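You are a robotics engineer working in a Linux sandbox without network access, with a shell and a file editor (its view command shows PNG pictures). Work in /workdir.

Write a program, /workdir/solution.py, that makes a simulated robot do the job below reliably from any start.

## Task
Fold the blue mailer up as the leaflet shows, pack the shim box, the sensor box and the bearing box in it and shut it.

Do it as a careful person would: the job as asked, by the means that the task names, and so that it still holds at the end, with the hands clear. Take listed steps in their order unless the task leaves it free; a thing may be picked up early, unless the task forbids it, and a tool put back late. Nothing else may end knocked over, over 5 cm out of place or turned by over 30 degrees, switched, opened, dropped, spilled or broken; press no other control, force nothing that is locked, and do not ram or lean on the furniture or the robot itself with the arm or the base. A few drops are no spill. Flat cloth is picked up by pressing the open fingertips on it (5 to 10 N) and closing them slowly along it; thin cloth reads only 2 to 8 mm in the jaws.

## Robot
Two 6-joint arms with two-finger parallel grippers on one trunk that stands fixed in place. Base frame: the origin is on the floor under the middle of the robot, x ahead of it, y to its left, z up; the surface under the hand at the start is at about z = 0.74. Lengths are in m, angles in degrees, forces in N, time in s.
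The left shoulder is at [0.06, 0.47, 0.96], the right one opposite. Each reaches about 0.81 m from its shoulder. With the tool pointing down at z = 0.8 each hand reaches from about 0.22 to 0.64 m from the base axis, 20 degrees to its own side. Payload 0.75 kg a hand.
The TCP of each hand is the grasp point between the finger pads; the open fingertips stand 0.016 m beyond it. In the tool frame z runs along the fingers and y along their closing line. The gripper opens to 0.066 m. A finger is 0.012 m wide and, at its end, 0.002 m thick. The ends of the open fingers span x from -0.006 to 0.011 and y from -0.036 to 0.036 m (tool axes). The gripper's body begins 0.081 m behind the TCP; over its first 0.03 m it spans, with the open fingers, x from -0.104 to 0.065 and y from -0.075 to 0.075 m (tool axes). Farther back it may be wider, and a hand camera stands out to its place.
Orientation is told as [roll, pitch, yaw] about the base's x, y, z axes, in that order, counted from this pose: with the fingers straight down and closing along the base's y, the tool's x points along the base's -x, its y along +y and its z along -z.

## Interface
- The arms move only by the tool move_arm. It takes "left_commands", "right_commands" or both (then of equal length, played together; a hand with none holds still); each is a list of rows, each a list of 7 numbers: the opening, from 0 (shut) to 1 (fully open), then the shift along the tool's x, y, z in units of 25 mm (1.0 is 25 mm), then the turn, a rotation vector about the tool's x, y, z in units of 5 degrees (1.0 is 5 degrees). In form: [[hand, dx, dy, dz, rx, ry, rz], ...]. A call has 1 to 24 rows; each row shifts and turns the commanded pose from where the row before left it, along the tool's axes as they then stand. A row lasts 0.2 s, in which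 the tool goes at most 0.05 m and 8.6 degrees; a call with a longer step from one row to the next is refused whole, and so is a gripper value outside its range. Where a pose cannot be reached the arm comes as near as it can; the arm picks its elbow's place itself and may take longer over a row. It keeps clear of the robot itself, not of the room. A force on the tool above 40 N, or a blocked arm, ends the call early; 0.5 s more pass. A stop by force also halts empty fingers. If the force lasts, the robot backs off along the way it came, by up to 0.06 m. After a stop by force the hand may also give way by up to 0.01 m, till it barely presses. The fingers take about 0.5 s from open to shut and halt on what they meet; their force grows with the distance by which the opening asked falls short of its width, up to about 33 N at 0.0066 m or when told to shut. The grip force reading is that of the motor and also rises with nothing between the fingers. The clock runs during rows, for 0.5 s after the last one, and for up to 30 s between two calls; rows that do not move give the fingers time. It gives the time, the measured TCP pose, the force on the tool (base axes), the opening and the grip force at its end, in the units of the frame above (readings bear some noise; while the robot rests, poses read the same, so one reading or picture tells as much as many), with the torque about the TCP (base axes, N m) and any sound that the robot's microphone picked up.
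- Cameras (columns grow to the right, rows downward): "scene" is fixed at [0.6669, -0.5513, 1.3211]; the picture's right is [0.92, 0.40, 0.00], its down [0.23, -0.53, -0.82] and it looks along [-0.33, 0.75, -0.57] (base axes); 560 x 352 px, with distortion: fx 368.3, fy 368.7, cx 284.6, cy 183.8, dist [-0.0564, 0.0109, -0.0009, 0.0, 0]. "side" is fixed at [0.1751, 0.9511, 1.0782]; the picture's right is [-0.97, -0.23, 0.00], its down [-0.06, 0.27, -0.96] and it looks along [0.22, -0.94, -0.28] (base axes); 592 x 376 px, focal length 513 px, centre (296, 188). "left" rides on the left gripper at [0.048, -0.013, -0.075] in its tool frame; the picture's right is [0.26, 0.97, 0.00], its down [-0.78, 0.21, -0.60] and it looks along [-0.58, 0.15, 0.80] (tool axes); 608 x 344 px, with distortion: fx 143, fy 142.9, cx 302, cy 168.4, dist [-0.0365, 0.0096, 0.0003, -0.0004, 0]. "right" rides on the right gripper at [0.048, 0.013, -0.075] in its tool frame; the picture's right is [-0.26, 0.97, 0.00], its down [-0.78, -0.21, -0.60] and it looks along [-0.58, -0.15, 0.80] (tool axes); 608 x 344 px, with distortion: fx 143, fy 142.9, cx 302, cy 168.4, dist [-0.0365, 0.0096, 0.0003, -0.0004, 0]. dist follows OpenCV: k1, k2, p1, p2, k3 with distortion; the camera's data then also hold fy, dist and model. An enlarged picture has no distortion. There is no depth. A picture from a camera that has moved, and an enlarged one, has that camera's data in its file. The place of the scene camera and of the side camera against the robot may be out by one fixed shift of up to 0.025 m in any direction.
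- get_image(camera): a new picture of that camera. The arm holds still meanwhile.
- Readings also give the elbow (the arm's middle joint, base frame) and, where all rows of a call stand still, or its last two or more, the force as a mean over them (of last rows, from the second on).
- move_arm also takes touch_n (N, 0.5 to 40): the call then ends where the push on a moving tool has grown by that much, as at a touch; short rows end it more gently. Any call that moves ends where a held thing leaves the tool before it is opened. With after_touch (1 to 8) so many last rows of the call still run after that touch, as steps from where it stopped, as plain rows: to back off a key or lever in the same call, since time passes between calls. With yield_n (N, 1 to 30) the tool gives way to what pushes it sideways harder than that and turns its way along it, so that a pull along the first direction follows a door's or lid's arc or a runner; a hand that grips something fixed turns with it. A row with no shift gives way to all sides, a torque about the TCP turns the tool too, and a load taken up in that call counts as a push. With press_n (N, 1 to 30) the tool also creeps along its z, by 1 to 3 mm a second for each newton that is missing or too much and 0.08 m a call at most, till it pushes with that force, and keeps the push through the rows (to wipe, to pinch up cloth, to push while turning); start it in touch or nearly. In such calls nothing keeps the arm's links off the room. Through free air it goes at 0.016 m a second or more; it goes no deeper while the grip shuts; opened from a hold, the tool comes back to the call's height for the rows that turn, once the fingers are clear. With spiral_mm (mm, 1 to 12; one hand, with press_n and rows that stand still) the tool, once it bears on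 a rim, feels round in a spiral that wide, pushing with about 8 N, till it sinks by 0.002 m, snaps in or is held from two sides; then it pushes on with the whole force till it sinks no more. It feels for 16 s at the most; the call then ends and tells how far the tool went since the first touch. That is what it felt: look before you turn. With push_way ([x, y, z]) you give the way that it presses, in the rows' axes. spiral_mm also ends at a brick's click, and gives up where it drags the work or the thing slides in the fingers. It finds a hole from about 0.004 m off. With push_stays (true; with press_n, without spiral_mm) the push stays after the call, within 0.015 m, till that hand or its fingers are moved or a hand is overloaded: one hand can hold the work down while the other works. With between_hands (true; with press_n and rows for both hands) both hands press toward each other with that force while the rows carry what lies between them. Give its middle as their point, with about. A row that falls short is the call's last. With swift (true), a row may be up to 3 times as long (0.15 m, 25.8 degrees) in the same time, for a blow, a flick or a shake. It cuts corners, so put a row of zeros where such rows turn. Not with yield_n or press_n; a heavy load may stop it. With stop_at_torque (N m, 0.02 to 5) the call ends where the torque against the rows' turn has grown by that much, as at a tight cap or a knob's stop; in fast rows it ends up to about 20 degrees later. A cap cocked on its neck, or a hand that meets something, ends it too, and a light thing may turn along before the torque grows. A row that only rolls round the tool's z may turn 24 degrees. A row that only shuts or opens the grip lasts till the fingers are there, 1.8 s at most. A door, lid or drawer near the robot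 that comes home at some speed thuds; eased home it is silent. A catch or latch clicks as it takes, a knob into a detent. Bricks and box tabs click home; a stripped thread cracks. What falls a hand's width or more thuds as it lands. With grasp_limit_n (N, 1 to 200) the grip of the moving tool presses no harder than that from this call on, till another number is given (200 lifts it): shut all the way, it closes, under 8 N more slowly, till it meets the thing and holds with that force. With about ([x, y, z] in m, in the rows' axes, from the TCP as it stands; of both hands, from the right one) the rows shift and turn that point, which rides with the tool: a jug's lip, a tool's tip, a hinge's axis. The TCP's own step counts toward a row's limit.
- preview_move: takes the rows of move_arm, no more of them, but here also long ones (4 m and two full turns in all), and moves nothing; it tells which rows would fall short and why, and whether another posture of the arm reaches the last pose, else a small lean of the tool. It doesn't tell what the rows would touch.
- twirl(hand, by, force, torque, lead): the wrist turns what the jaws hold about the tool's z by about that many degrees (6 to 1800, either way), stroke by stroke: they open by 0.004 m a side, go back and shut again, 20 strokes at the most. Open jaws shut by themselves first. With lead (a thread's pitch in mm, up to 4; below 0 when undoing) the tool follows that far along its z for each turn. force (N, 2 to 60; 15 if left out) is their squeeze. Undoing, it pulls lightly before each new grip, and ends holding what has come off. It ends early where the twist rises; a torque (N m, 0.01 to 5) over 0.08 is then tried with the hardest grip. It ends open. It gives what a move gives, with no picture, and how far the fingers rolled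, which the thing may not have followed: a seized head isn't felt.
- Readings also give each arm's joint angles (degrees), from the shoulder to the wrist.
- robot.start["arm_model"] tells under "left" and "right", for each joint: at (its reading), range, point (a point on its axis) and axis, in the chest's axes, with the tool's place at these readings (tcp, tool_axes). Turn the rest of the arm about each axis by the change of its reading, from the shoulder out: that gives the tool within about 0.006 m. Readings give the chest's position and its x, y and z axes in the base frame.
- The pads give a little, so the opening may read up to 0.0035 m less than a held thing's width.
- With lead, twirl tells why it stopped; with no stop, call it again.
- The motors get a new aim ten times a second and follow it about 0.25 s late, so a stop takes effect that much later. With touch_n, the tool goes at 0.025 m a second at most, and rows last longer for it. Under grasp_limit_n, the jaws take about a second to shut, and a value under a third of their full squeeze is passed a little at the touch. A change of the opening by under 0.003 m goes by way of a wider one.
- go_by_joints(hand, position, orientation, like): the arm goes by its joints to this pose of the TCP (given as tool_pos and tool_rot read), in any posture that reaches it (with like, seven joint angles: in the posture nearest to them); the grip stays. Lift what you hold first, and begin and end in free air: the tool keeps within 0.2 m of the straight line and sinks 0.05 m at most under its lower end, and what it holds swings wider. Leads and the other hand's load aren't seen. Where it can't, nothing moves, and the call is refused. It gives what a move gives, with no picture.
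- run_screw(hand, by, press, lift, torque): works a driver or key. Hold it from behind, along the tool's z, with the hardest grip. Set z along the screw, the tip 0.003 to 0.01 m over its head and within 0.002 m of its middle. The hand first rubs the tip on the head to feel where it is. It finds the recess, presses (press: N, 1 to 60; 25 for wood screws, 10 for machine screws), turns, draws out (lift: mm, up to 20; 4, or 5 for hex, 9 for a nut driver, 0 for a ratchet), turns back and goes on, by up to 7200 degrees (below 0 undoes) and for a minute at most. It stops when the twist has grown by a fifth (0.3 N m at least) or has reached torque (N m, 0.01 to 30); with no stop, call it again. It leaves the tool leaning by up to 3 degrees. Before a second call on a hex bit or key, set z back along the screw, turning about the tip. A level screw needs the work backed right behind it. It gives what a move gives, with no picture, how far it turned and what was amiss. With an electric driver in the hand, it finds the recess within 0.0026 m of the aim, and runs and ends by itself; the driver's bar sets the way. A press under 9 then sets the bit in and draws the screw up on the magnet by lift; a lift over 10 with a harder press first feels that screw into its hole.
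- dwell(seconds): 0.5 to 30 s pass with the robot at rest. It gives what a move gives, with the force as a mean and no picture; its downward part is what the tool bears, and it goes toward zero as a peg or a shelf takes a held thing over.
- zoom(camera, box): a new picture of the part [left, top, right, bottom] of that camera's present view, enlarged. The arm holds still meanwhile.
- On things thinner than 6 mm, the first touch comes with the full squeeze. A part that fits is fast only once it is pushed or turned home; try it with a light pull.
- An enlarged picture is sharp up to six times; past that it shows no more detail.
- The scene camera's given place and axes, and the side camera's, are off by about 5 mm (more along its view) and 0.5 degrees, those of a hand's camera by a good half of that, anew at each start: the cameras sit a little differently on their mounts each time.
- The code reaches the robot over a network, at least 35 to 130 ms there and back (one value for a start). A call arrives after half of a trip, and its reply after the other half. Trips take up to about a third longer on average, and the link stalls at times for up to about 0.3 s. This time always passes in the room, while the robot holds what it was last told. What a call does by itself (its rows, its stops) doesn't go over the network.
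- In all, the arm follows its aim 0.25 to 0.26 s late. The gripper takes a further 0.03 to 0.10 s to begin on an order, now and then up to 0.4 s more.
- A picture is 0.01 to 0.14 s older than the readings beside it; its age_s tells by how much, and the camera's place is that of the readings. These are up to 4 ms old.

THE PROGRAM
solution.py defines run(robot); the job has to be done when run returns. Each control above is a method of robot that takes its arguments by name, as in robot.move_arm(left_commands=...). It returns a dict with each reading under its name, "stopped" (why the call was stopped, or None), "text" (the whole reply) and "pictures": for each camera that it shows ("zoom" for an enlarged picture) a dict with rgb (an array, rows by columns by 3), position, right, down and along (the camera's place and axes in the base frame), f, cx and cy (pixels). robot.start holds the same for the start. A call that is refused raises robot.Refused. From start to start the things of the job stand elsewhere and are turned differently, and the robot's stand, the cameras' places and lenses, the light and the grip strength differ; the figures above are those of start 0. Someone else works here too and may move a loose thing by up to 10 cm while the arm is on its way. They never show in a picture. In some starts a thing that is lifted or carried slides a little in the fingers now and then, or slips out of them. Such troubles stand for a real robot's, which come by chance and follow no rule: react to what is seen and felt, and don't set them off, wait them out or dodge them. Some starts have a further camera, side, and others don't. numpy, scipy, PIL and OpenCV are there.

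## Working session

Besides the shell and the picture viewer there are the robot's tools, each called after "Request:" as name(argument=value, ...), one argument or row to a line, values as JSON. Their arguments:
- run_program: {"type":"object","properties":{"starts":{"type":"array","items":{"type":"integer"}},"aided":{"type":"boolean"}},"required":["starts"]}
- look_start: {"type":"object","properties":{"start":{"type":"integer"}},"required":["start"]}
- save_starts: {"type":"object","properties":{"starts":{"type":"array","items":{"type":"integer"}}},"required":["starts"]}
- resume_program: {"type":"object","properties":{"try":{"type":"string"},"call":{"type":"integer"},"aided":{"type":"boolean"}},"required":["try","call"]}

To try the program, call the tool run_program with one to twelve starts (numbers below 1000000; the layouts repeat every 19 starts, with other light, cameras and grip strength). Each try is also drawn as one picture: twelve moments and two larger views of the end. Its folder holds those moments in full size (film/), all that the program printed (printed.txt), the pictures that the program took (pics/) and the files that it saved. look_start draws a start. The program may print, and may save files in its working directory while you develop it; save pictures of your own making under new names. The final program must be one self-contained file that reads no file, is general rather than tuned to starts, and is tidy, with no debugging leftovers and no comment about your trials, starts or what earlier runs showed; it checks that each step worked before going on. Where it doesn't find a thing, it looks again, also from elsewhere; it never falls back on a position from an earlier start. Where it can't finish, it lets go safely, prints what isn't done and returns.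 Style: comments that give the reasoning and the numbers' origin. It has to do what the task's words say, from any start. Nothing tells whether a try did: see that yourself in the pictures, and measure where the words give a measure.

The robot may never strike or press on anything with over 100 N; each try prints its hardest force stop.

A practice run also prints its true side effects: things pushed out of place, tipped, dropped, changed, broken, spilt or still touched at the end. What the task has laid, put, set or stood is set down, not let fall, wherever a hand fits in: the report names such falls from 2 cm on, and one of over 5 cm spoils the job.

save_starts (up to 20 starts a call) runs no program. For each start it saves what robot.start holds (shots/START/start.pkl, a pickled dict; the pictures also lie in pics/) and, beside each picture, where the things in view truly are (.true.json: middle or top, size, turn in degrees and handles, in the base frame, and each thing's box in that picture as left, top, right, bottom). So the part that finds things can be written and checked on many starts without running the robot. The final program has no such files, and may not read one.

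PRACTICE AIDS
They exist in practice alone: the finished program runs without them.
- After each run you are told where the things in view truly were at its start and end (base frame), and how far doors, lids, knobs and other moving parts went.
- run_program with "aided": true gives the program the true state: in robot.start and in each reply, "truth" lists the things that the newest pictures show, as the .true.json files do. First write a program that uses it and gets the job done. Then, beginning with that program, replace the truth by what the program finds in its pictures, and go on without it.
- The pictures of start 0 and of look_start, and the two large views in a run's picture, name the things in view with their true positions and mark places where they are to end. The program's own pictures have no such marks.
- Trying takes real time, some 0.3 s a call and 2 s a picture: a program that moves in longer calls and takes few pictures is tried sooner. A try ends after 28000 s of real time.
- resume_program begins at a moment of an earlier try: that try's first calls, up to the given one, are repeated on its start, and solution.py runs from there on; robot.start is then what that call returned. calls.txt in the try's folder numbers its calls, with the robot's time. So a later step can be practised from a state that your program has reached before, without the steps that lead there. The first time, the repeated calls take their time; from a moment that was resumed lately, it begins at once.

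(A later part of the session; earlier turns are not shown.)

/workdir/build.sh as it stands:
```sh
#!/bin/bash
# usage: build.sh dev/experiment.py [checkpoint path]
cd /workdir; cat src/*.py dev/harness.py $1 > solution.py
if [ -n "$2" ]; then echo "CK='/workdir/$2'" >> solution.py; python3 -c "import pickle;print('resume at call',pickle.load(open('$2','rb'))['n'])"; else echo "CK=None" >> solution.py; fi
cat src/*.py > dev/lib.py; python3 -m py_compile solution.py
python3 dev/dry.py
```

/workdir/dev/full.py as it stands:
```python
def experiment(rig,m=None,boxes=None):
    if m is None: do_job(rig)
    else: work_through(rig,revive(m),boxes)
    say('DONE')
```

```bash
cd /workdir && cat src/k_main.py src/f_walls.py src/g_ears.py
```

```text
# ---------------------------------------------------------------- the job

def back_off(rig):
    """After a mishap: let go, draw each hand back along its fingers, then up and out to its own side."""
    for h, arm in rig.arms.items():
        arm.from_here()
        arm.part, arm.push = tip(), NO_PUSH
    for h, arm in rig.arms.items():
        for way in (lambda T: T, lambda T: pose(p=10 * Z) @ T @ pose(p=-60 * Z), lambda T: pose(p=(-15, 50 * SIDE[h], 70)) @ T):
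            try:
                if arm.aim[2, 3] < TABLE + 230:
                    rig.move({h: [(way(arm.aim), min(arm.gap + 10, FULL_GAP))]}, 70, free=False, least=0.6, squeeze=200)
            except GiveUp:
                arm.from_here()
    for h, arm in rig.arms.items():
        rig.travel({h: (parked(h), FULL_GAP)})
        # Far off its aim in free air, the arm has another command than the one that is kept here.
        if arm.off > 7:
            arm.restart()


def clear_table(rig, mailer, boxes):
    spot_boxes(rig, boxes)
    for name in boxes:
        if boxes[name] is None:
            find_box(rig, mailer, boxes, name)
    for name in sorted(boxes, key=lambda name: -abs(boxes[name][1, 3])):
        if in_the_way(mailer, name, boxes[name]):
            park(rig, mailer, boxes, name)


def steps(rig, mailer, boxes):
    """The leaflet's steps: what each brings about, the test for it, the work, and the creases that it bends."""
    angles = mailer.angles
    for wall in ("back wall", "front wall"):
        yield "the %s raised" % wall, lambda: angles[wall] > 30, lambda: raise_wall(rig, mailer, wall), [wall]
        yield "the %s upright" % wall, lambda: angles[wall] > (76 if wall == "back wall" else 80), lambda: overbend(rig, mailer, wall, 151), [wall]
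    for h in SIDE:
        ears = [h + " front ear", h + " back ear"]
        yield "the %s ears in" % h, lambda: min(map(angles.get, ears)) > 75, lambda: fold_ears(rig, mailer, h), []
    for h in SIDE:
        yield "the %s wall latched" % h, lambda: h in mailer.latched, lambda: fold_side(rig, mailer, h), side_creases(h)
    for name in STACK:
        yield "the %s packed" % name, lambda: name not in boxes, lambda: pack(rig, mailer, boxes, name), []
    wings = [h + " lid wing" for h in SIDE]
    for h, wing in zip(SIDE, wings):
        yield "the %s folded" % wing, lambda: angles[wing] > 70, lambda: fold_wing(rig, mailer, h), ["lid"]
    yield ("the lid shut", lambda: angles["back wall"] + angles["lid"] > 168 and min(map(angles.get, wings)) > 70,
           lambda: shut_lid(rig, mailer, "left"), ["lid", "tuck flap"])


def work_through(rig, mailer, boxes):
    """Each step is tried till the pictures show it done, four times at the most."""
    for what, done, work, creases in steps(rig, mailer, boxes):
        for attempt in range(5):
            if done():
                break
            if attempt == 4:
                raise GiveUp("could not get " + what)
            stage(rig, mailer, boxes, what, attempt)
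            try:
                if len(mailer.latched) < 2:
                    clear_table(rig, mailer, boxes)
                bring(rig, mailer)
                work()
            except GiveUp as trouble:
                print("On the way to %s: %s" % (what, trouble))
                mishap(rig, trouble)
                back_off(rig)
            survey(rig, mailer, unsure=creases)
        print("Done:", what)


def do_job(rig):
    blank = spot_blank(rig.look("scene"))[0]
    rig.move({h: [parked(h)] for h in SIDE}, 200, 40)
    mailer, boxes = Mailer(calibrate(rig, blank)), dict.fromkeys(BOXES)
    begun(rig, mailer, boxes)
    work_through(rig, mailer, boxes)


def run(robot):
    rig = Rig(robot)
    try:
        do_job(rig)
    except (GiveUp, robot.Refused) as trouble:
        print("The mailer is not packed and shut: %s. Only the steps named above are done." % trouble)
    try:
        back_off(rig)
    except (GiveUp, robot.Refused) as trouble:
        print("The hands could not be drawn back:", trouble)


# ---------------------------------------------------------------- front and back wall

SET = 0.58      # a crease that is held bent for 12 s keeps this share of the angle


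def lean_on(rig, h, steps, newtons=0.0, load=0.0):
    """Lead a fingertip through steps of (pose, gap, normal) against a springy flap, bearing down with load.
    The arm is softer than the crease, so the push along the normal is raised by what the last step fell short."""
    arm = rig[h]
    for T, gap, normal in steps:
        arm.part = tip(1, gap)
        rig.move({h: [(T, gap, newtons * normal - load * Z)]}, 30, 20, free=False)
        short = normal @ (at(arm.aim, arm.part) - at(arm.T, arm.part))
        newtons = float(np.clip(newtons + 0.7 * short / arm.give(normal), 0, 12))
    return newtons


def along(table, x):
    """The table's other columns, interpolated at x in its first."""
    table = np.array(table, float)
    return [np.interp(x, table[:, 0], column) for column in table.T[1:]]


# The left hand as a fork, one finger behind the wall's left end and the ear between the fingers:
# wall angle, then the tool's direction, tilt, roll and opening that keep it off the table and the lid.
FORK = {"back wall": [(0, -90, 60, 0, 66), (12, -90, 65, 5, 66), (25, -95, 72, 20, 66), (40, -100, 75, 35, 66),
                      (60, -100, 76, 55, 66), (80, -96, 74, 75, 66), (98, -95, 71, 92, 66), (112, -95, 67, 92, 66),
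                      (134, -95, 65, 93, 66), (144, -99, 59, 100, 66), (160, -95, 52, 102, 66)],
        "front wall": [(0, -90, 60, 0, 66), (12, -90, 64, -5, 66), (25, -85, 68, -20, 66), (40, -80, 70, -35, 66),
                       (60, -80, 67, -55, 66), (80, -84, 63, -75, 66), (98, -85, 61, -90, 66), (112, -85, 59, -90, 56),
                       (126, -82, 56, -90, 46), (140, -80, 52, -90, 36), (160, -80, 46, -90, 30)]}


def fork(mailer, wall, angle, y=82, z=0, r=57):
    """Pose, opening and push direction of the fork with its fingertip r up the wall's outer face."""
    toward, tilt, roll, gap = along(FORK[wall], angle)
    frame = mailer.frame(wall, {wall: angle})
    point = at(frame, (np.sign(PANELS[wall][1][0]) * (56.5 + r), y, z))
    # Past upright the push turns downward, so that the table's friction alone can hold the mailer.
    way = mailer.frame(wall, {wall: np.interp(angle, (0, 80, 104, 130, 160), (0, 80, 136, 168, 173))})[:3, 2]
    return placed(mailer.tool("left", toward, tilt, toward + 90, roll), point, tip(1, gap)), gap, way


def fork_shut(mailer, wall, angle, r):
    """The fork shut on the wall's end and its ear, and turned outward as far as the arm's reach allows. That
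    bends the ear out: left as it was lifted, it would jam on the side flap as the wall passes upright."""
    end, ear = np.sign(PANELS[wall][1][0]), "left %s ear" % wall.split()[0]
    frame = mailer.frame(wall, {wall: angle})
    bent = mailer.frame(ear, {wall: angle, ear: np.interp(angle, (78, 102, 128), (-6, -21, -16))})
    R = from_side("left", bent, {1: -17, -1: 32}[end]) @ rot(180 * Z)
    return placed(R, at(frame, (end * (56.5 + r), 85, 0.5))), 0, frame[:3, 2]


def hold_floor(rig, mailer, h, spot, lean, newtons):
    T = placed(mailer.tool(h, *lean), at(mailer.T, (*spot, CARD + 1.5)))
    rig.travel({h: (pose(p=40 * Z) @ T, 0)})
    rig.hold({h: T}, newtons)


def fork_under(rig, mailer, wall, spot, lean):
    """Slide a finger under the raised left ear and on under the flat wall."""
    arm, end = rig["left"], np.sign(PANELS[wall][1][0])
    arm.part = tip(1, FULL_GAP)

    def to(y, tilt, z):
        return placed(mailer.tool("left", -90, tilt, 0), at(mailer.T, (104 * end, y, z)), arm.part)
    rig.move({"left": [to(155, 30, 25), to(152, 58, 10), to(150, 58, 5)]}, 80)
    rig.settle("left")
    hold_floor(rig, mailer, "right", spot, lean, 14)
    # The fingertip rises as soon as it is under the ear: pushed along the table, it would dig in.
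    rig.move({"left": [to(139, 58, 5.2), fork(mailer, wall, 0, 122, 6.5, 52)[0]]}, 30, free=False)
    if arm.off > 12:
        raise GiveUp("the finger did not get under the ear")
    rig.move({"left": [(fork(mailer, wall, 0, 88, 7, 52)[0], FULL_GAP, -1.5 * mailer.T[:3, 1])]}, 30, free=False)


def fork_in(rig, mailer, wall):
    angle = mailer.angles[wall] - 7
    rig["left"].part = tip(1, FULL_GAP)
    out, gap, _ = fork(mailer, wall, angle, y=175)
    rig.travel({"left": (pose(p=50 * Z) @ out, gap)})
    rig.move({"left": [out, fork(mailer, wall, angle)[0]]}, 80)


def fork_out(rig, mailer, wall, held):
    """Let the wall spring back from where it was held, and draw the fork out sideways."""
    mailer.angles[wall] = SET * held
    T, gap, way = fork(mailer, wall, (held + 2 * SET * held) / 3)
    rig.move({"left": [(T, gap, way), (*fork(mailer, wall, SET * held)[:2], NO_PUSH)]}, 40, 20, free=False)
    out = fork(mailer, wall, SET * held - 7, y=175)[0]
    rig.move({"left": [fork(mailer, wall, SET * held - 7)[0], out, pose(p=70 * Z) @ out]}, 100)
    rig["left"].part = tip()


def drag(rig, mailer, h, shift):
    """The hand that holds the floor down slides the mailer along."""
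    arm = rig[h]
    arm.from_here()
    start = arm.aim
    rig.move({h: [(pose(p=0.1 * shift) @ start, 0, 6 * unit(shift) - 12 * Z), pose(p=shift) @ start]}, 35, free=False)
    mailer.T = pose(p=(at(arm.T, tip()) - at(start, tip())) * (1, 1, 0)) @ mailer.T


def raise_wall(rig, mailer, wall):
    """Lift the wall's left ear, get a finger under it and keep the wall upright till it has taken a set."""
    end = np.sign(PANELS[wall][1][0])
    spot, lean = {1: ((5, -10), (5, 30, -85)), -1: ((15, -40), (-45, 24, -178))}[end]
    rig.travel({"left": (placed(mailer.tool("left", -90, 10, 0), at(mailer.T, (92 * end, 170, 130))), FULL_GAP),
                "right": (placed(mailer.tool("right", *lean), at(mailer.T, (-20, -150, 140))), 0)})
    for _ in range(4):
        glance(rig, mailer, ["left"], 3)
        if lift_ear(rig, mailer, end):
            break
        rig.move({"left": [pose(p=70 * Z) @ rig["left"].aim]})
    else:
        raise GiveUp("the ear of the %s would not lift" % wall)
    trace(rig, "lifted")
    fork_under(rig, mailer, wall, spot, lean)
    lean_on(rig, "left", [fork(mailer, wall, a) for a in (12, 25, 40, 52, 64, 76, 82)])
    rig.wait(8)
    trace(rig, "up")
    fork_out(rig, mailer, wall, 84)
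    rig.travel({"left": (beside(mailer, "left"), FULL_GAP)})
    # With the wall still flat, the lid would slide into whatever stands behind the work place.
    if glance(rig, mailer, ["left"], 6, unsure=[wall]) and mailer.angles[wall] > 30:
        drag(rig, mailer, "right", WORK[:3, 3] - mailer.T[:3, 3])
    rig.let_up("right", by=10)
    rig.move({"right": [pose(p=mailer.T[:3, :3] @ way) @ rig["right"].aim for way in ((-5, -10, 40), (-15, -110, 100))]})


def overbend(rig, mailer, wall, angle):
    """Bend a raised wall far over the floor, so that it springs back to upright."""
    arm, helper, end = rig["left"], rig["right"], np.sign(PANELS[wall][1][0])
    spot, lean = {1: ((-38, -15), (0, 47, -90)), -1: ((26, -81), (-90, 50, -88))}[end]
    if end < 0:
        # The helper's rail has to pass under the lid's wing.
        R = mailer.tool("right", *lean)
        rig.travel({"right": (placed(R, at(mailer.T, (-10, -150, 70))), 0)})
        rig.move({"right": [placed(R, at(mailer.T, (15, -125, 16)))]})
        rig.hold({"right": placed(R, at(mailer.T, (*spot, CARD + 1.5)))}, 22)
    else:
        hold_floor(rig, mailer, "right", spot, lean, 19)
    grip, y, r = helper.T, 82, 62
    fork_in(rig, mailer, wall)
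    first = max(mailer.angles[wall] + 4, 78)
    newtons = lean_on(rig, "left", [fork(mailer, wall, a, r=r) for a in np.linspace(mailer.angles[wall] + 4, first, 3)])
    # Shut on the wall, the hand also presses the mailer's left side down, or it would turn about the helper.
    T, _, way = fork_shut(mailer, wall, first, r)
    rig.move({"left": [(T, 0, newtons * way), T]}, 40, 25, free=False, least=0.4, squeeze=200)
    trace(rig, "shut %.1f" % arm.gap)
    last = 102 if end > 0 else 128      # as far as the wrist rolls, or the gripper's rail clears the table
    newtons = lean_on(rig, "left", [fork_shut(mailer, wall, a, r) for a in np.arange(last, first - 4, -8)[::-1]], newtons, 9)
    rig.wait(4 if end > 0 else 1)
    trace(rig, "over F%.1f" % newtons)

    def press(a, newtons):
        T, gap, way = fork(mailer, wall, a, y, r=r)
        arm.part = tip(1, gap)
        return T, gap, newtons * way

    def felt():
        """The wall's angle from the fingertip's place; the finger meets the front wall 5 mm ahead of its tip."""
        x, _, z = at(inv(mailer.T @ pose(p=(56.5 * end, 0, CARD / 2))) @ arm.T, arm.part)
        return np.degrees(np.arctan2(z, x * end) + (2 if end > 0 else -6) / np.hypot(x, z))
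    newtons = 5.0 if end > 0 else 13.0
    rig.move({"left": [press(last, newtons)]}, 40, 25, free=False)
    for a in [a for a in (118, 134, 143) if a > last] + [angle] * 8:
        rig.move({"left": [press(a - 2, newtons)]}, 15, 10, free=False)
        rig.wait(1.5 if a < angle else 2.5)
        mailer.T, grip = pose(p=(at(helper.T, tip()) - at(grip, tip())) * (1, 1, 0)) @ mailer.T, helper.T
        trace(rig, "F%.1f felt %.0f" % (newtons, felt()))
        newtons = float(np.clip(newtons + 0.6 * (a - felt()) + 2.5 * (a < angle), 5, 24))
    held = felt()
    rig.move({"left": [press(135, 6), press(122, 3)]}, 45, 30, free=False)
    fork_out(rig, mailer, wall, held)
    # The side flaps have bent the ears outward, and the helper has bent the lid back.
    mailer.angles.update({"%s %s ear" % (h, wall.split()[0]): -15 for h in SIDE})
    if end > 0:
        mailer.angles["lid"] = -12
    rig.let_up("right", by=10)
    rig.move({"right": [pose(p=mailer.T[:3, :3] @ way) @ helper.aim
                        for way in {1: [(-10, -30, 40), (-25, -120, 90)], -1: [(-10, -50, 5), (-40, -80, 70)]}[end]]})


# ---------------------------------------------------------------- the ears

def enter_floor(rig, mailer, h, x, y, tilt, newtons=22):
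    """Come in between the raised walls and hold the floor down, y toward the hand's own side."""
    R = mailer.tool(h, 0, tilt, -180)
    T = placed(R, at(mailer.T, (x, y * SIDE[h], CARD + 1.5)))
    rig.travel({h: (placed(R, at(mailer.T, (-15, y * SIDE[h], 120))), 0)})
    rig.move({h: [pose(p=mailer.T[:3, :3] @ (-4, 0, 40)) @ T]})
    rig.hold({h: T}, newtons)


def leave_floor(rig, mailer, h):
    rig.let_up(h, by=10)
    y = at(inv(mailer.T) @ rig[h].aim, tip())[1]
    rig.move({h: [placed(mailer.tool(h, 0, 14, -180), at(mailer.T, (-22, y, 120)))]})


def overfold(rig, mailer, h, flap, R, station, reach, swept, pinched={}, pause=0):
    """Fold an ear or a wing, at station along its crease and reach out from it. The open hand comes from
    the side, and its inner finger sweeps the flap round, with a pause on the way to let the crease yield;
    then the jaws pinch the flap against its parent panel, so that it springs back to a little past square.
    swept and pinched tell how the other creases stand meanwhile. Tells whether the jaws had both panels."""
    arm, s, out = rig[h], SIDE[h], SIDE[h] * mailer.T[:3, 1]
    parent, (_, crease), _, _ = PANELS[flap]
    inward = mailer.frame(parent)[:3, 2]
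    inner = np.sign(R[:, 1] @ inward)

    def step(angle, pinch=False):
        frame = mailer.frame(flap, {flap: angle, **(pinched if pinch else swept)})
        radius = reach - min(angle / 10, 7)
        gap = radius * sind(angle) + 5 if pinch else FULL_GAP
        push = angle / 40 * (-sind(angle) * out if pinch else frame[:3, 2])
        return placed(R, at(frame, (station, crease + s * radius, -1)), tip(inner, gap)), gap, push
    start = placed(R, at(mailer.frame(flap), (station, crease + s * reach, -17)), tip(inner, FULL_GAP))
    rig.travel({h: (pose(p=60 * out + 60 * Z) @ start, FULL_GAP)})
    rig.move({h: [pose(p=30 * out) @ start, start]}, 100)
    arm.part, folded = tip(inner, FULL_GAP), False
    for _ in range(3):
        for angles in ((0, 20, 36), (50,)) if pause else ((0, 25, 50),):
            rig.move({h: [step(a) for a in angles]}, 35, free=False)
            if pause:
                rig.wait(pause)
                trace(rig, "paused")
        rig.move({h: [step(75), step(100)]}, 35, free=False)
        trace(rig, "swept")
        if arm.off < 15:
            break
        rig.move({h: [step(50), step(20)]}, 50, free=False)
    else:
        rig.move({h: [(start, FULL_GAP, NO_PUSH)]}, 50, free=False)
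    arm.part = tip()
    if arm.push.any():
        rig.move({h: [step(a, True) for a in (118, 140, 160, 175)]}, 25, free=False, least=0.6, squeeze=200)
        rig.wait(7)
        trace(rig, "held gap %.0f" % arm.gap)
        folded = arm.gap > 6 and arm.off < 12
        rig.move({h: [step(a, True)[:2] + (NO_PUSH,) for a in (150, 125, 105, 90)]}, 40, free=False, least=0.4)
    if folded:
        mailer.angles[flap] = 100
    away = pose(p=75 * out) @ arm.aim
    rig.move({h: [away, pose(p=40 * out + 40 * Z) @ away]}, 120)
    return folded


def fold_ear(rig, mailer, h, wall):
    """The pinch also puts the wall upright. Nothing backs the back wall: pushed round quickly, its ear
    would take it past upright and jam on the side flap."""
    end = np.sign(PANELS[wall][1][0])
    R = mailer.tool(h, -88, 66, 2, 88) if end > 0 else mailer.tool(h, -88, 52, 2, -88)
    return overfold(rig, mailer, h, "%s %s ear" % (h, wall.split()[0]), R, 96.5 * end, 43,
                    {wall: 86}, {wall: 91}, 4 * (end > 0))


def fold_ears(rig, mailer, h):
    """The other hand holds the floor; for the front ear its finger leans back as a stop for the wall. Each ear
    is first looked at from a place that does not see it edge-on."""
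    other = OTHER[h]
    enter_floor(rig, mailer, other, -4, 28, 19)
    for end, x in (("front", 20), ("back", -35)):
        ear = "%s %s ear" % (h, end)
        if mailer.angles[ear] <= 75:
            rig.travel({h: (beside(mailer, h, x), FULL_GAP)})
            glance(rig, mailer, [h], 4, loose=[ear])
            if not fold_ear(rig, mailer, h, end + " wall"):
                break
    rig.travel({h: (beside(mailer, h), FULL_GAP)})
    leave_floor(rig, mailer, other)
```

```bash
cd /workdir && ./build.sh dev/full.py | tail -5 && rm -rf src_077b && cp -r src src_078
```

```text
Done: the left lid wing folded
Done: the right lid wing folded
Done: the lid shut
DONE
dry: 890 s shift_blank:976 l tip+1/Lbe -3,tip+1/Lwing -3,tip+1/lid -3; shift_blank:976 r tip-1/Rout -3,tip+1/Rout -3; fork_out:1135 l f+1/Lfe -1,f+1/Lbe 3; overbend:1184 r rail/Rwing 3; fork_in:1126 l f+1/Lfe 1; enter_floor:1237 r f+1/F 2,f-1/F 2; enter_floor:1237 l f+1/F 2,f-1/F 2; roll_flap:1438 l rail/o_rail 9; roll_flap:1451 l f+1/Lbe 1,f+1/Lfe 4; roll_flap:1438 r rail/o_rail 9; roll_flap:1451 r f-1/Rbe 1,f-1/Rfe 4; pack:1645 l f+1/F 3
```

Request:
run_program(
  starts=[19,21,25,26,28,29,30,31,32,33],
  aided=true,
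)

```text
start 19: the program ran to its end; ended at 1105 s after 603 calls; force stops 0; side effects: none; picture: runs/078_start19/film.png
truly, at the start (base frame, m): blue mailer middle [0.278, 0.151, 0.741], turned -111.0 degrees; shim box middle [0.313, 0.445, 0.748], turned -25.0 degrees; blue mailer inside top [0.282, 0.15, 0.743], turned -111.0 degrees; sensor box middle [0.457, 0.401, 0.748], turned 153.0 degrees; bearing box middle [0.5, -0.195, 0.748], turned -167.0 degrees; blue mailer right back ear middle [0.323, 0.011, 0.741], turned to 0.0 degrees (shut 90.0, open 0.0); blue mailer right outer wall middle [0.232, 0.03, 0.741], turned to -0.0 degrees (shut 90.0, open 0.0); blue mailer right wall top middle [0.218, -0.008, 0.741], turned to 0.0 degrees (shut 90.0, open 0.0); blue mailer right inner wall middle [0.204, -0.044, 0.741], turned to 0.0 degrees (shut 90.0, open 0.0); blue mailer back wall middle [0.365, 0.118, 0.741], turned to -0.0 degrees (shut 90.0, open 0.0); blue mailer right lid wing middle [0.411, -0.016, 0.741], turned to 0.0 degrees (shut 90.0, open 0.0); blue mailer right front ear middle [0.151, 0.076, 0.741], turned to -0.0 degrees (shut 90.0, open 0.0); blue mailer lid middle [0.45, 0.086, 0.741], turned to -0.0 degrees (shut 90.0, open 0.0); blue mailer front wall middle [0.191, 0.184, 0.741], turned to -0.0 degrees (shut 90.0, open 0.0); blue mailer left back ear middle [0.405, 0.226, 0.741], turned to 0.0 degrees (shut 90.0, open 0.0); blue mailer left outer wall middle [0.324, 0.273, 0.741], turned to -0.0 degrees (shut 90.0, open 0.0)
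truly, at the end (base frame, m): blue mailer middle [0.397, 0.01, 0.741], turned -93.0 degrees; shim box middle [0.399, 0.01, 0.751], turned 177.0 degrees; blue mailer inside top [0.401, 0.01, 0.743], turned -93.0 degrees; sensor box middle [0.39, 0.009, 0.767], turned -93.0 degrees; bearing box middle [0.386, 0.011, 0.784], turned -3.0 degrees; blue mailer left wall top middle [0.402, 0.1, 0.815], turned to 78.4 degrees (shut 90.0, open 0.0); blue mailer right wall top middle [0.392, -0.08, 0.815], turned to 80.0 degrees (shut 90.0, open 0.0); blue mailer left front ear middle [0.367, 0.102, 0.779], turned to 89.6 degrees (shut 90.0, open 0.0); blue mailer left outer wall middle [0.403, 0.104, 0.778], turned to 89.7 degrees (shut 90.0, open 0.0); blue mailer right front ear middle [0.356, -0.077, 0.779], turned to 89.8 degrees (shut 90.0, open 0.0); blue mailer left inner wall middle [0.402, 0.097, 0.78], turned to 100.9 degrees (shut 90.0, open 0.0); blue mailer right outer wall middle [0.392, -0.083, 0.778], turned to 89.7 degrees (shut 90.0, open 0.0); blue mailer left lid wing middle [0.405, 0.086, 0.786], turned to 102.0 degrees (shut 90.0, open 0.0); blue mailer right inner wall middle [0.392, -0.076, 0.78], turned to 99.4 degrees (shut 90.0, open 0.0); blue mailer right lid wing middle [0.396, -0.066, 0.786], turned to 101.9 degrees (shut 90.0, open 0.0); blue mailer left back ear middle [0.433, 0.099, 0.777], turned to 89.6 degrees (shut 90.0, open 0.0)
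truly, parts that move: blue mailer right back ear turns from 90 (shut) to 0 (open) degrees: 0 at the start, -20.7 to 171.3 on the way, 89.5 at the end; blue mailer right outer wall turns from 90 (shut) to 0 (open) degrees: -0 at the start, -0 to 92 on the way, 89.7 at the end; blue mailer right wall top turns from 90 (shut) to 0 (open) degrees: 0 at the start, -0.9 to 88.7 on the way, 80 at the end; blue mailer right inner wall turns from 90 (shut) to 0 (open) degrees: 0 at the start, -0.2 to 108.9 on the way, 99.4 at the end; blue mailer back wall turns from 90 (shut) to 0 (open) degrees: -0 at the start, -0 to 149.8 on the way, 90.3 at the end; blue mailer right lid wing turns from 90 (shut) to 0 (open) degrees: 0 at the start, -0.1 to 172 on the way, 101.9 at the end; blue mailer right front ear turns from 90 (shut) to 0 (open) degrees: -0 at the start, -35 to 172 on the way, 89.8 at the end; blue mailer lid turns from 90 (shut) to 0 (open) degrees: -0 at the start, -34.7 to 92.2 on the way, 92.2 at the end
Done: the back wall raised
Done: the back wall upright
Done: the front wall raised
Done: the front wall upright
Done: the left ears in
Done: the right ears in
Done: the left wall latched
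Done: the right wall latched
Done: the shim box packed
Done: the sensor box packed
Done: the bearing box packed
Done: the left lid wing folded
Done: the right lid wing folded
Done: the lid shut

start 21: the program ran to its end; ended at 1173 s after 631 calls; force stops 0; side effects: none; picture: runs/078_start21/film.png
truly, at the start (base frame, m): blue mailer middle [0.242, 0.035, 0.741], turned -90.0 degrees; shim box middle [0.231, 0.36, 0.748], turned 98.0 degrees; blue mailer inside top [0.246, 0.035, 0.743], turned -90.0 degrees; sensor box middle [0.465, 0.265, 0.748], turned 146.0 degrees; bearing box middle [0.4, -0.411, 0.748], turned -59.0 degrees; blue mailer right back ear middle [0.334, -0.079, 0.741], turned to 0.0 degrees (shut 90.0, open 0.0); blue mailer right lid wing middle [0.427, -0.072, 0.741], turned to 0.0 degrees (shut 90.0, open 0.0); blue mailer right outer wall middle [0.243, -0.095, 0.741], turned to -0.0 degrees (shut 90.0, open 0.0); blue mailer back wall middle [0.335, 0.036, 0.741], turned to -0.0 degrees (shut 90.0, open 0.0); blue mailer right wall top middle [0.243, -0.135, 0.741], turned to 0.0 degrees (shut 90.0, open 0.0); blue mailer right inner wall middle [0.244, -0.174, 0.741], turned to 0.0 degrees (shut 90.0, open 0.0); blue mailer lid middle [0.426, 0.037, 0.741], turned to -0.0 degrees (shut 90.0, open 0.0); blue mailer right front ear middle [0.151, -0.081, 0.741], turned to -0.0 degrees (shut 90.0, open 0.0); blue mailer tuck flap middle [0.514, 0.037, 0.741], turned to -0.0 degrees (shut 90.0, open 0.0); blue mailer left back ear middle [0.332, 0.151, 0.741], turned to 0.0 degrees (shut 90.0, open 0.0); blue mailer left inner wall middle [0.24, 0.244, 0.741], turned to 0.0 degrees (shut 90.0, open 0.0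)
truly, at the end (base frame, m): blue mailer middle [0.39, 0.008, 0.741], turned -89.0 degrees; shim box middle [0.396, 0.009, 0.751], turned 0.0 degrees; sensor box middle [0.384, 0.009, 0.767], turned -90.0 degrees; bearing box middle [0.385, 0.012, 0.784], turned 180.0 degrees; blue mailer left wall top middle [0.389, 0.098, 0.815], turned to 79.4 degrees (shut 90.0, open 0.0); blue mailer right wall top middle [0.391, -0.082, 0.815], turned to 79.9 degrees (shut 90.0, open 0.0); blue mailer left front ear middle [0.353, 0.098, 0.779], turned to 89.8 degrees (shut 90.0, open 0.0); blue mailer left outer wall middle [0.389, 0.102, 0.778], turned to 89.7 degrees (shut 90.0, open 0.0); blue mailer left inner wall middle [0.389, 0.095, 0.78], turned to 99.9 degrees (shut 90.0, open 0.0); blue mailer right outer wall middle [0.391, -0.085, 0.778], turned to 89.7 degrees (shut 90.0, open 0.0); blue mailer right front ear middle [0.356, -0.082, 0.779], turned to 89.8 degrees (shut 90.0, open 0.0); blue mailer left lid wing middle [0.393, 0.085, 0.786], turned to 101.3 degrees (shut 90.0, open 0.0); blue mailer right inner wall middle [0.391, -0.078, 0.78], turned to 99.4 degrees (shut 90.0, open 0.0); blue mailer left back ear middle [0.421, 0.099, 0.777], turned to 89.5 degrees (shut 90.0, open 0.0); blue mailer right back ear middle [0.423, -0.082, 0.777], turned to 89.5 degrees (shut 90.0, open 0.0); blue mailer lid middle [0.393, 0.008, 0.812], turned to 93.0 degrees (shut 90.0, open 0.0)
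truly, parts that move: blue mailer right back ear turns from 90 (shut) to 0 (open) degrees: 0 at the start, -16.4 to 172 on the way, 89.5 at the end; blue mailer right lid wing turns from 90 (shut) to 0 (open) degrees: 0 at the start, 0 to 172 on the way, 101.9 at the end; blue mailer right outer wall turns from 90 (shut) to 0 (open) degrees: -0 at the start, -0 to 92.1 on the way, 89.7 at the end; blue mailer back wall turns from 90 (shut) to 0 (open) degrees: -0 at the start, -0 to 148.3 on the way, 89.4 at the end; blue mailer right wall top turns from 90 (shut) to 0 (open) degrees: 0 at the start, -1.5 to 88.6 on the way, 79.9 at the end; blue mailer right inner wall turns from 90 (shut) to 0 (open) degrees: 0 at the start, -0.1 to 108.6 on the way, 99.4 at the end; blue mailer lid turns from 90 (shut) to 0 (open) degrees: -0 at the start, -31.3 to 93.1 on the way, 93 at the end; blue mailer right front ear turns from 90 (shut) to 0 (open) degrees: -0 at the start, -33.3 to 172 on the way, 89.8 at the end
Done: the back wall raised
Done: the back wall upright
Done: the front wall raised
Done: the front wall upright
Done: the left ears in
Done: the right ears in
Done: the left wall latched
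Done: the right wall latched
Done: the shim box packed
Done: the sensor box packed
Done: the bearing box packed
Done: the left lid wing folded
Done: the right lid wing folded
Done: the lid shut

start 25: the program ran to its end; ended at 1404 s after 772 calls; force stops 0; side effects: none; picture: runs/078_start25/film.png
truly, at the start (base frame, m): blue mailer middle [0.28, 0.01, 0.741], turned -52.0 degrees; shim box middle [0.302, 0.397, 0.748], turned -137.0 degrees; blue mailer inside top [0.283, 0.012, 0.743], turned -52.0 degrees; sensor box middle [0.461, 0.358, 0.748], turned -9.0 degrees; bearing box middle [0.351, -0.33, 0.748], turned -135.0 degrees; blue mailer tuck flap middle [0.493, 0.178, 0.741], turned to -0.0 degrees (shut 90.0, open 0.0); blue mailer left lid wing middle [0.357, 0.209, 0.741], turned to 0.0 degrees (shut 90.0, open 0.0); blue mailer lid middle [0.425, 0.124, 0.741], turned to -0.0 degrees (shut 90.0, open 0.0); blue mailer front wall middle [0.207, -0.048, 0.741], turned to -0.0 degrees (shut 90.0, open 0.0); taped carton middle [0.74, 0.434, 0.86], turned -94.0 degrees; blue mailer right outer wall middle [0.36, -0.092, 0.741], turned to -0.0 degrees (shut 90.0, open 0.0); blue mailer right front ear middle [0.279, -0.137, 0.741], turned to -0.0 degrees (shut 90.0, open 0.0); blue mailer back wall middle [0.353, 0.067, 0.741], turned to -0.0 degrees (shut 90.0, open 0.0); blue mailer right wall top middle [0.385, -0.124, 0.741], turned to 0.0 degrees (shut 90.0, open 0.0); blue mailer right back ear middle [0.423, -0.024, 0.741], turned to 0.0 degrees (shut 90.0, open 0.0); blue mailer left back ear middle [0.28, 0.157, 0.741], turned to 0.0 degrees (shut 90.0, open 0.0)
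truly, at the end (base frame, m): blue mailer middle [0.396, 0.021, 0.741], turned -91.0 degrees; shim box middle [0.4, 0.019, 0.751], turned -2.0 degrees; blue mailer inside top [0.4, 0.021, 0.743], turned -91.0 degrees; sensor box middle [0.386, 0.022, 0.767], turned 87.0 degrees; bearing box middle [0.386, 0.022, 0.784], turned -3.0 degrees; blue mailer left wall top middle [0.398, 0.111, 0.815], turned to 80.1 degrees (shut 90.0, open 0.0); blue mailer right wall top middle [0.394, -0.069, 0.815], turned to 80.2 degrees (shut 90.0, open 0.0); blue mailer left front ear middle [0.362, 0.112, 0.779], turned to 89.7 degrees (shut 90.0, open 0.0); blue mailer left outer wall middle [0.398, 0.115, 0.778], turned to 89.7 degrees (shut 90.0, open 0.0); blue mailer left inner wall middle [0.398, 0.108, 0.78], turned to 99.3 degrees (shut 90.0, open 0.0); blue mailer right front ear middle [0.358, -0.068, 0.779], turned to 89.7 degrees (shut 90.0, open 0.0); blue mailer left lid wing middle [0.403, 0.097, 0.786], turned to 102.2 degrees (shut 90.0, open 0.0); blue mailer right outer wall middle [0.394, -0.072, 0.778], turned to 89.7 degrees (shut 90.0, open 0.0); blue mailer right inner wall middle [0.394, -0.065, 0.78], turned to 99.2 degrees (shut 90.0, open 0.0); blue mailer left back ear middle [0.43, 0.11, 0.777], turned to 89.5 degrees (shut 90.0, open 0.0); blue mailer right lid wing middle [0.4, -0.055, 0.786], turned to 102.0 degrees (shut 90.0, open 0.0)
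truly, parts that move: blue mailer tuck flap turns from 90 (shut) to 0 (open) degrees: -0 at the start, -0.8 to 99.6 on the way, 84.9 at the end; blue mailer left lid wing turns from 90 (shut) to 0 (open) degrees: 0 at the start, -12.2 to 172 on the way, 102.2 at the end; blue mailer lid turns from 90 (shut) to 0 (open) degrees: -0 at the start, -31.1 to 94.3 on the way, 94.3 at the end; blue mailer front wall turns from 90 (shut) to 0 (open) degrees: -0 at the start, -0 to 148.7 on the way, 83 at the end; blue mailer right outer wall turns from 90 (shut) to 0 (open) degrees: -0 at the start, -0 to 91.5 on the way, 89.7 at the end; blue mailer right front ear turns from 90 (shut) to 0 (open) degrees: -0 at the start, -34.5 to 172 on the way, 89.7 at the end; blue mailer back wall turns from 90 (shut) to 0 (open) degrees: -0 at the start, -0 to 148.3 on the way, 88.1 at the end; blue mailer right wall top turns from 90 (shut) to 0 (open) degrees: 0 at the start, -1.2 to 92.7 on the way, 80.2 at the end
Done: the back wall raised
Done: the back wall upright
Done: the front wall raised
Done: the front wall upright
Done: the left ears in
Done: the right ears in
Done: the left wall latched
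Done: the right wall latched
Done: the shim box packed
Done: the sensor box packed
Done: the bearing box packed
Done: the left lid wing folded
Done: the right lid wing folded
Done: the lid shut

start 26: the program ran to its end; ended at 1164 s after 633 calls; force stops 2, the hardest at 42 N; side effects: none; picture: runs/078_start26/film.png
truly, at the start (base frame, m): blue mailer middle [0.264, 0.054, 0.741], turned -97.0 degrees; shim box middle [0.346, 0.429, 0.748], turned 47.0 degrees; blue mailer inside top [0.268, 0.053, 0.743], turned -97.0 degrees; sensor box middle [0.46, 0.252, 0.748], turned -44.0 degrees; bearing box middle [0.443, -0.397, 0.748], turned -105.0 degrees; blue mailer right outer wall middle [0.247, -0.075, 0.741], turned to -0.0 degrees (shut 90.0, open 0.0); blue mailer right back ear middle [0.34, -0.072, 0.741], turned to 0.0 degrees (shut 90.0, open 0.0); blue mailer right wall top middle [0.242, -0.115, 0.741], turned to 0.0 degrees (shut 90.0, open 0.0); blue mailer left wall top middle [0.286, 0.222, 0.741], turned to 0.0 degrees (shut 90.0, open 0.0); blue mailer left inner wall middle [0.291, 0.261, 0.741], turned to 0.0 degrees (shut 90.0, open 0.0); blue mailer right inner wall middle [0.237, -0.154, 0.741], turned to 0.0 degrees (shut 90.0, open 0.0); blue mailer left outer wall middle [0.281, 0.183, 0.741], turned to -0.0 degrees (shut 90.0, open 0.0); blue mailer left back ear middle [0.37, 0.156, 0.741], turned to 0.0 degrees (shut 90.0, open 0.0); blue mailer right front ear middle [0.158, -0.049, 0.741], turned to -0.0 degrees (shut 90.0, open 0.0); blue mailer back wall middle [0.356, 0.042, 0.741], turned to -0.0 degrees (shut 90.0, open 0.0); blue mailer right lid wing middle [0.432, -0.078, 0.741], turned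 to 0.0 degrees (shut 90.0, open 0.0)
truly, at the end (base frame, m): blue mailer middle [0.413, 0.0, 0.741], turned -90.0 degrees; shim box middle [0.412, 0.005, 0.751], turned -180.0 degrees; blue mailer inside top [0.417, 0.0, 0.743], turned -90.0 degrees; sensor box middle [0.403, 0.0, 0.767], turned 90.0 degrees; bearing box middle [0.405, 0.001, 0.784], turned 0.0 degrees; blue mailer right wall top middle [0.413, -0.09, 0.815], turned to 81.3 degrees (shut 90.0, open 0.0); blue mailer left wall top middle [0.413, 0.09, 0.815], turned to 80.7 degrees (shut 90.0, open 0.0); blue mailer left front ear middle [0.377, 0.09, 0.779], turned to 89.7 degrees (shut 90.0, open 0.0); blue mailer right front ear middle [0.377, -0.09, 0.779], turned to 89.7 degrees (shut 90.0, open 0.0); blue mailer right outer wall middle [0.413, -0.093, 0.778], turned to 89.7 degrees (shut 90.0, open 0.0); blue mailer left outer wall middle [0.413, 0.094, 0.778], turned to 89.7 degrees (shut 90.0, open 0.0); blue mailer right inner wall middle [0.413, -0.086, 0.78], turned to 98.0 degrees (shut 90.0, open 0.0); blue mailer left inner wall middle [0.413, 0.086, 0.78], turned to 98.7 degrees (shut 90.0, open 0.0); blue mailer right lid wing middle [0.417, -0.076, 0.786], turned to 101.8 degrees (shut 90.0, open 0.0); blue mailer left lid wing middle [0.417, 0.076, 0.786], turned to 102.0 degrees (shut 90.0, open 0.0); blue mailer right back ear middle [0.445, -0.09, 0.777], turned to 89.5 degrees (shut 90.0, open 0.0)
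truly, parts that move: blue mailer right outer wall turns from 90 (shut) to 0 (open) degrees: -0 at the start, -0 to 91.4 on the way, 89.7 at the end; blue mailer right back ear turns from 90 (shut) to 0 (open) degrees: 0 at the start, -20.2 to 172 on the way, 89.5 at the end; blue mailer right wall top turns from 90 (shut) to 0 (open) degrees: 0 at the start, -1 to 88.4 on the way, 81.3 at the end; blue mailer left wall top turns from 90 (shut) to 0 (open) degrees: 0 at the start, -1.1 to 95.7 on the way, 80.7 at the end; blue mailer left inner wall turns from 90 (shut) to 0 (open) degrees: 0 at the start, -0.1 to 110.3 on the way, 98.7 at the end; blue mailer right inner wall turns from 90 (shut) to 0 (open) degrees: 0 at the start, 0 to 102.9 on the way, 98 at the end; blue mailer left outer wall turns from 90 (shut) to 0 (open) degrees: -0 at the start, -0.1 to 91.6 on the way, 89.7 at the end; blue mailer left back ear turns from 90 (shut) to 0 (open) degrees: 0 at the start, -34.5 to 172 on the way, 89.5 at the end
Done: the back wall raised
Done: the back wall upright
Done: the front wall raised
Done: the front wall upright
Done: the left ears in
Done: the right ears in
Done: the left wall latched
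Done: the right wall latched
Done: the shim box packed
Done: the sensor box packed
Done: the bearing box packed
Done: the left lid wing folded
Done: the right lid wing folded
Done: the lid shut

start 28: the program ran to its end; ended at 1104 s after 574 calls; force stops 0; side effects: none; picture: runs/078_start28/film.png
truly, at the start (base frame, m): blue mailer middle [0.295, 0.095, 0.741], turned -102.0 degrees; shim box middle [0.322, 0.478, 0.748], turned -82.0 degrees; blue mailer inside top [0.299, 0.094, 0.743], turned -102.0 degrees; sensor box middle [0.51, 0.31, 0.748], turned 103.0 degrees; bearing box middle [0.255, -0.241, 0.748], turned 24.0 degrees; blue mailer right back ear middle [0.361, -0.037, 0.741], turned to 0.0 degrees (shut 90.0, open 0.0); blue mailer back wall middle [0.386, 0.075, 0.741], turned to -0.0 degrees (shut 90.0, open 0.0); blue mailer right outer wall middle [0.269, -0.033, 0.741], turned to -0.0 degrees (shut 90.0, open 0.0); blue mailer right lid wing middle [0.453, -0.05, 0.741], turned to 0.0 degrees (shut 90.0, open 0.0); blue mailer right wall top middle [0.26, -0.072, 0.741], turned to 0.0 degrees (shut 90.0, open 0.0); blue mailer lid middle [0.476, 0.057, 0.741], turned to -0.0 degrees (shut 90.0, open 0.0); blue mailer right inner wall middle [0.252, -0.11, 0.741], turned to 0.0 degrees (shut 90.0, open 0.0); blue mailer right front ear middle [0.182, 0.001, 0.741], turned to -0.0 degrees (shut 90.0, open 0.0); blue mailer front wall middle [0.205, 0.114, 0.741], turned to -0.0 degrees (shut 90.0, open 0.0); blue mailer left inner wall middle [0.338, 0.299, 0.741], turned to 0.0 degrees (shut 90.0, open 0.0); blue mailer left back ear middle [0.409, 0.189, 0.741], turned to 0.0 degrees (shut 90.0, open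 0.0)
truly, at the end (base frame, m): blue mailer middle [0.391, 0.014, 0.741], turned -96.0 degrees; shim box middle [0.395, 0.012, 0.751], turned 174.0 degrees; blue mailer inside top [0.395, 0.014, 0.743], turned -96.0 degrees; sensor box middle [0.382, 0.013, 0.767], turned -96.0 degrees; bearing box middle [0.384, 0.015, 0.784], turned 175.0 degrees; blue mailer left wall top middle [0.4, 0.104, 0.815], turned to 79.4 degrees (shut 90.0, open 0.0); blue mailer right wall top middle [0.382, -0.075, 0.815], turned to 79.9 degrees (shut 90.0, open 0.0); blue mailer left front ear middle [0.364, 0.108, 0.779], turned to 89.7 degrees (shut 90.0, open 0.0); blue mailer left outer wall middle [0.4, 0.107, 0.778], turned to 89.7 degrees (shut 90.0, open 0.0); blue mailer left inner wall middle [0.399, 0.1, 0.78], turned to 100.0 degrees (shut 90.0, open 0.0); blue mailer left lid wing middle [0.403, 0.09, 0.786], turned to 102.0 degrees (shut 90.0, open 0.0); blue mailer right outer wall middle [0.381, -0.079, 0.778], turned to 89.7 degrees (shut 90.0, open 0.0); blue mailer right front ear middle [0.346, -0.071, 0.779], turned to 89.8 degrees (shut 90.0, open 0.0); blue mailer right inner wall middle [0.382, -0.072, 0.78], turned to 99.4 degrees (shut 90.0, open 0.0); blue mailer left back ear middle [0.431, 0.101, 0.777], turned to 89.5 degrees (shut 90.0, open 0.0); blue mailer right lid wing middle [0.387, -0.062, 0.786], turned to 101.9 degrees (shut 90.0, open 0.0)
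truly, parts that move: blue mailer right back ear turns from 90 (shut) to 0 (open) degrees: 0 at the start, -16.6 to 172 on the way, 89.5 at the end; blue mailer back wall turns from 90 (shut) to 0 (open) degrees: -0 at the start, -0 to 148.4 on the way, 88.9 at the end; blue mailer right outer wall turns from 90 (shut) to 0 (open) degrees: -0 at the start, -0 to 91.9 on the way, 89.7 at the end; blue mailer right lid wing turns from 90 (shut) to 0 (open) degrees: 0 at the start, 0 to 172 on the way, 101.9 at the end; blue mailer right wall top turns from 90 (shut) to 0 (open) degrees: 0 at the start, -1.2 to 89 on the way, 79.9 at the end; blue mailer lid turns from 90 (shut) to 0 (open) degrees: -0 at the start, -31.1 to 93.5 on the way, 93.5 at the end; blue mailer right inner wall turns from 90 (shut) to 0 (open) degrees: 0 at the start, -0.1 to 105.7 on the way, 99.4 at the end; blue mailer right front ear turns from 90 (shut) to 0 (open) degrees: -0 at the start, -33.7 to 172 on the way, 89.8 at the end
Done: the back wall raised
Done: the back wall upright
Done: the front wall raised
Done: the front wall upright
Done: the left ears in
Done: the right ears in
Done: the left wall latched
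Done: the right wall latched
Done: the shim box packed
Done: the sensor box packed
Done: the bearing box packed
Done: the left lid wing folded
Done: the right lid wing folded
Done: the lid shut

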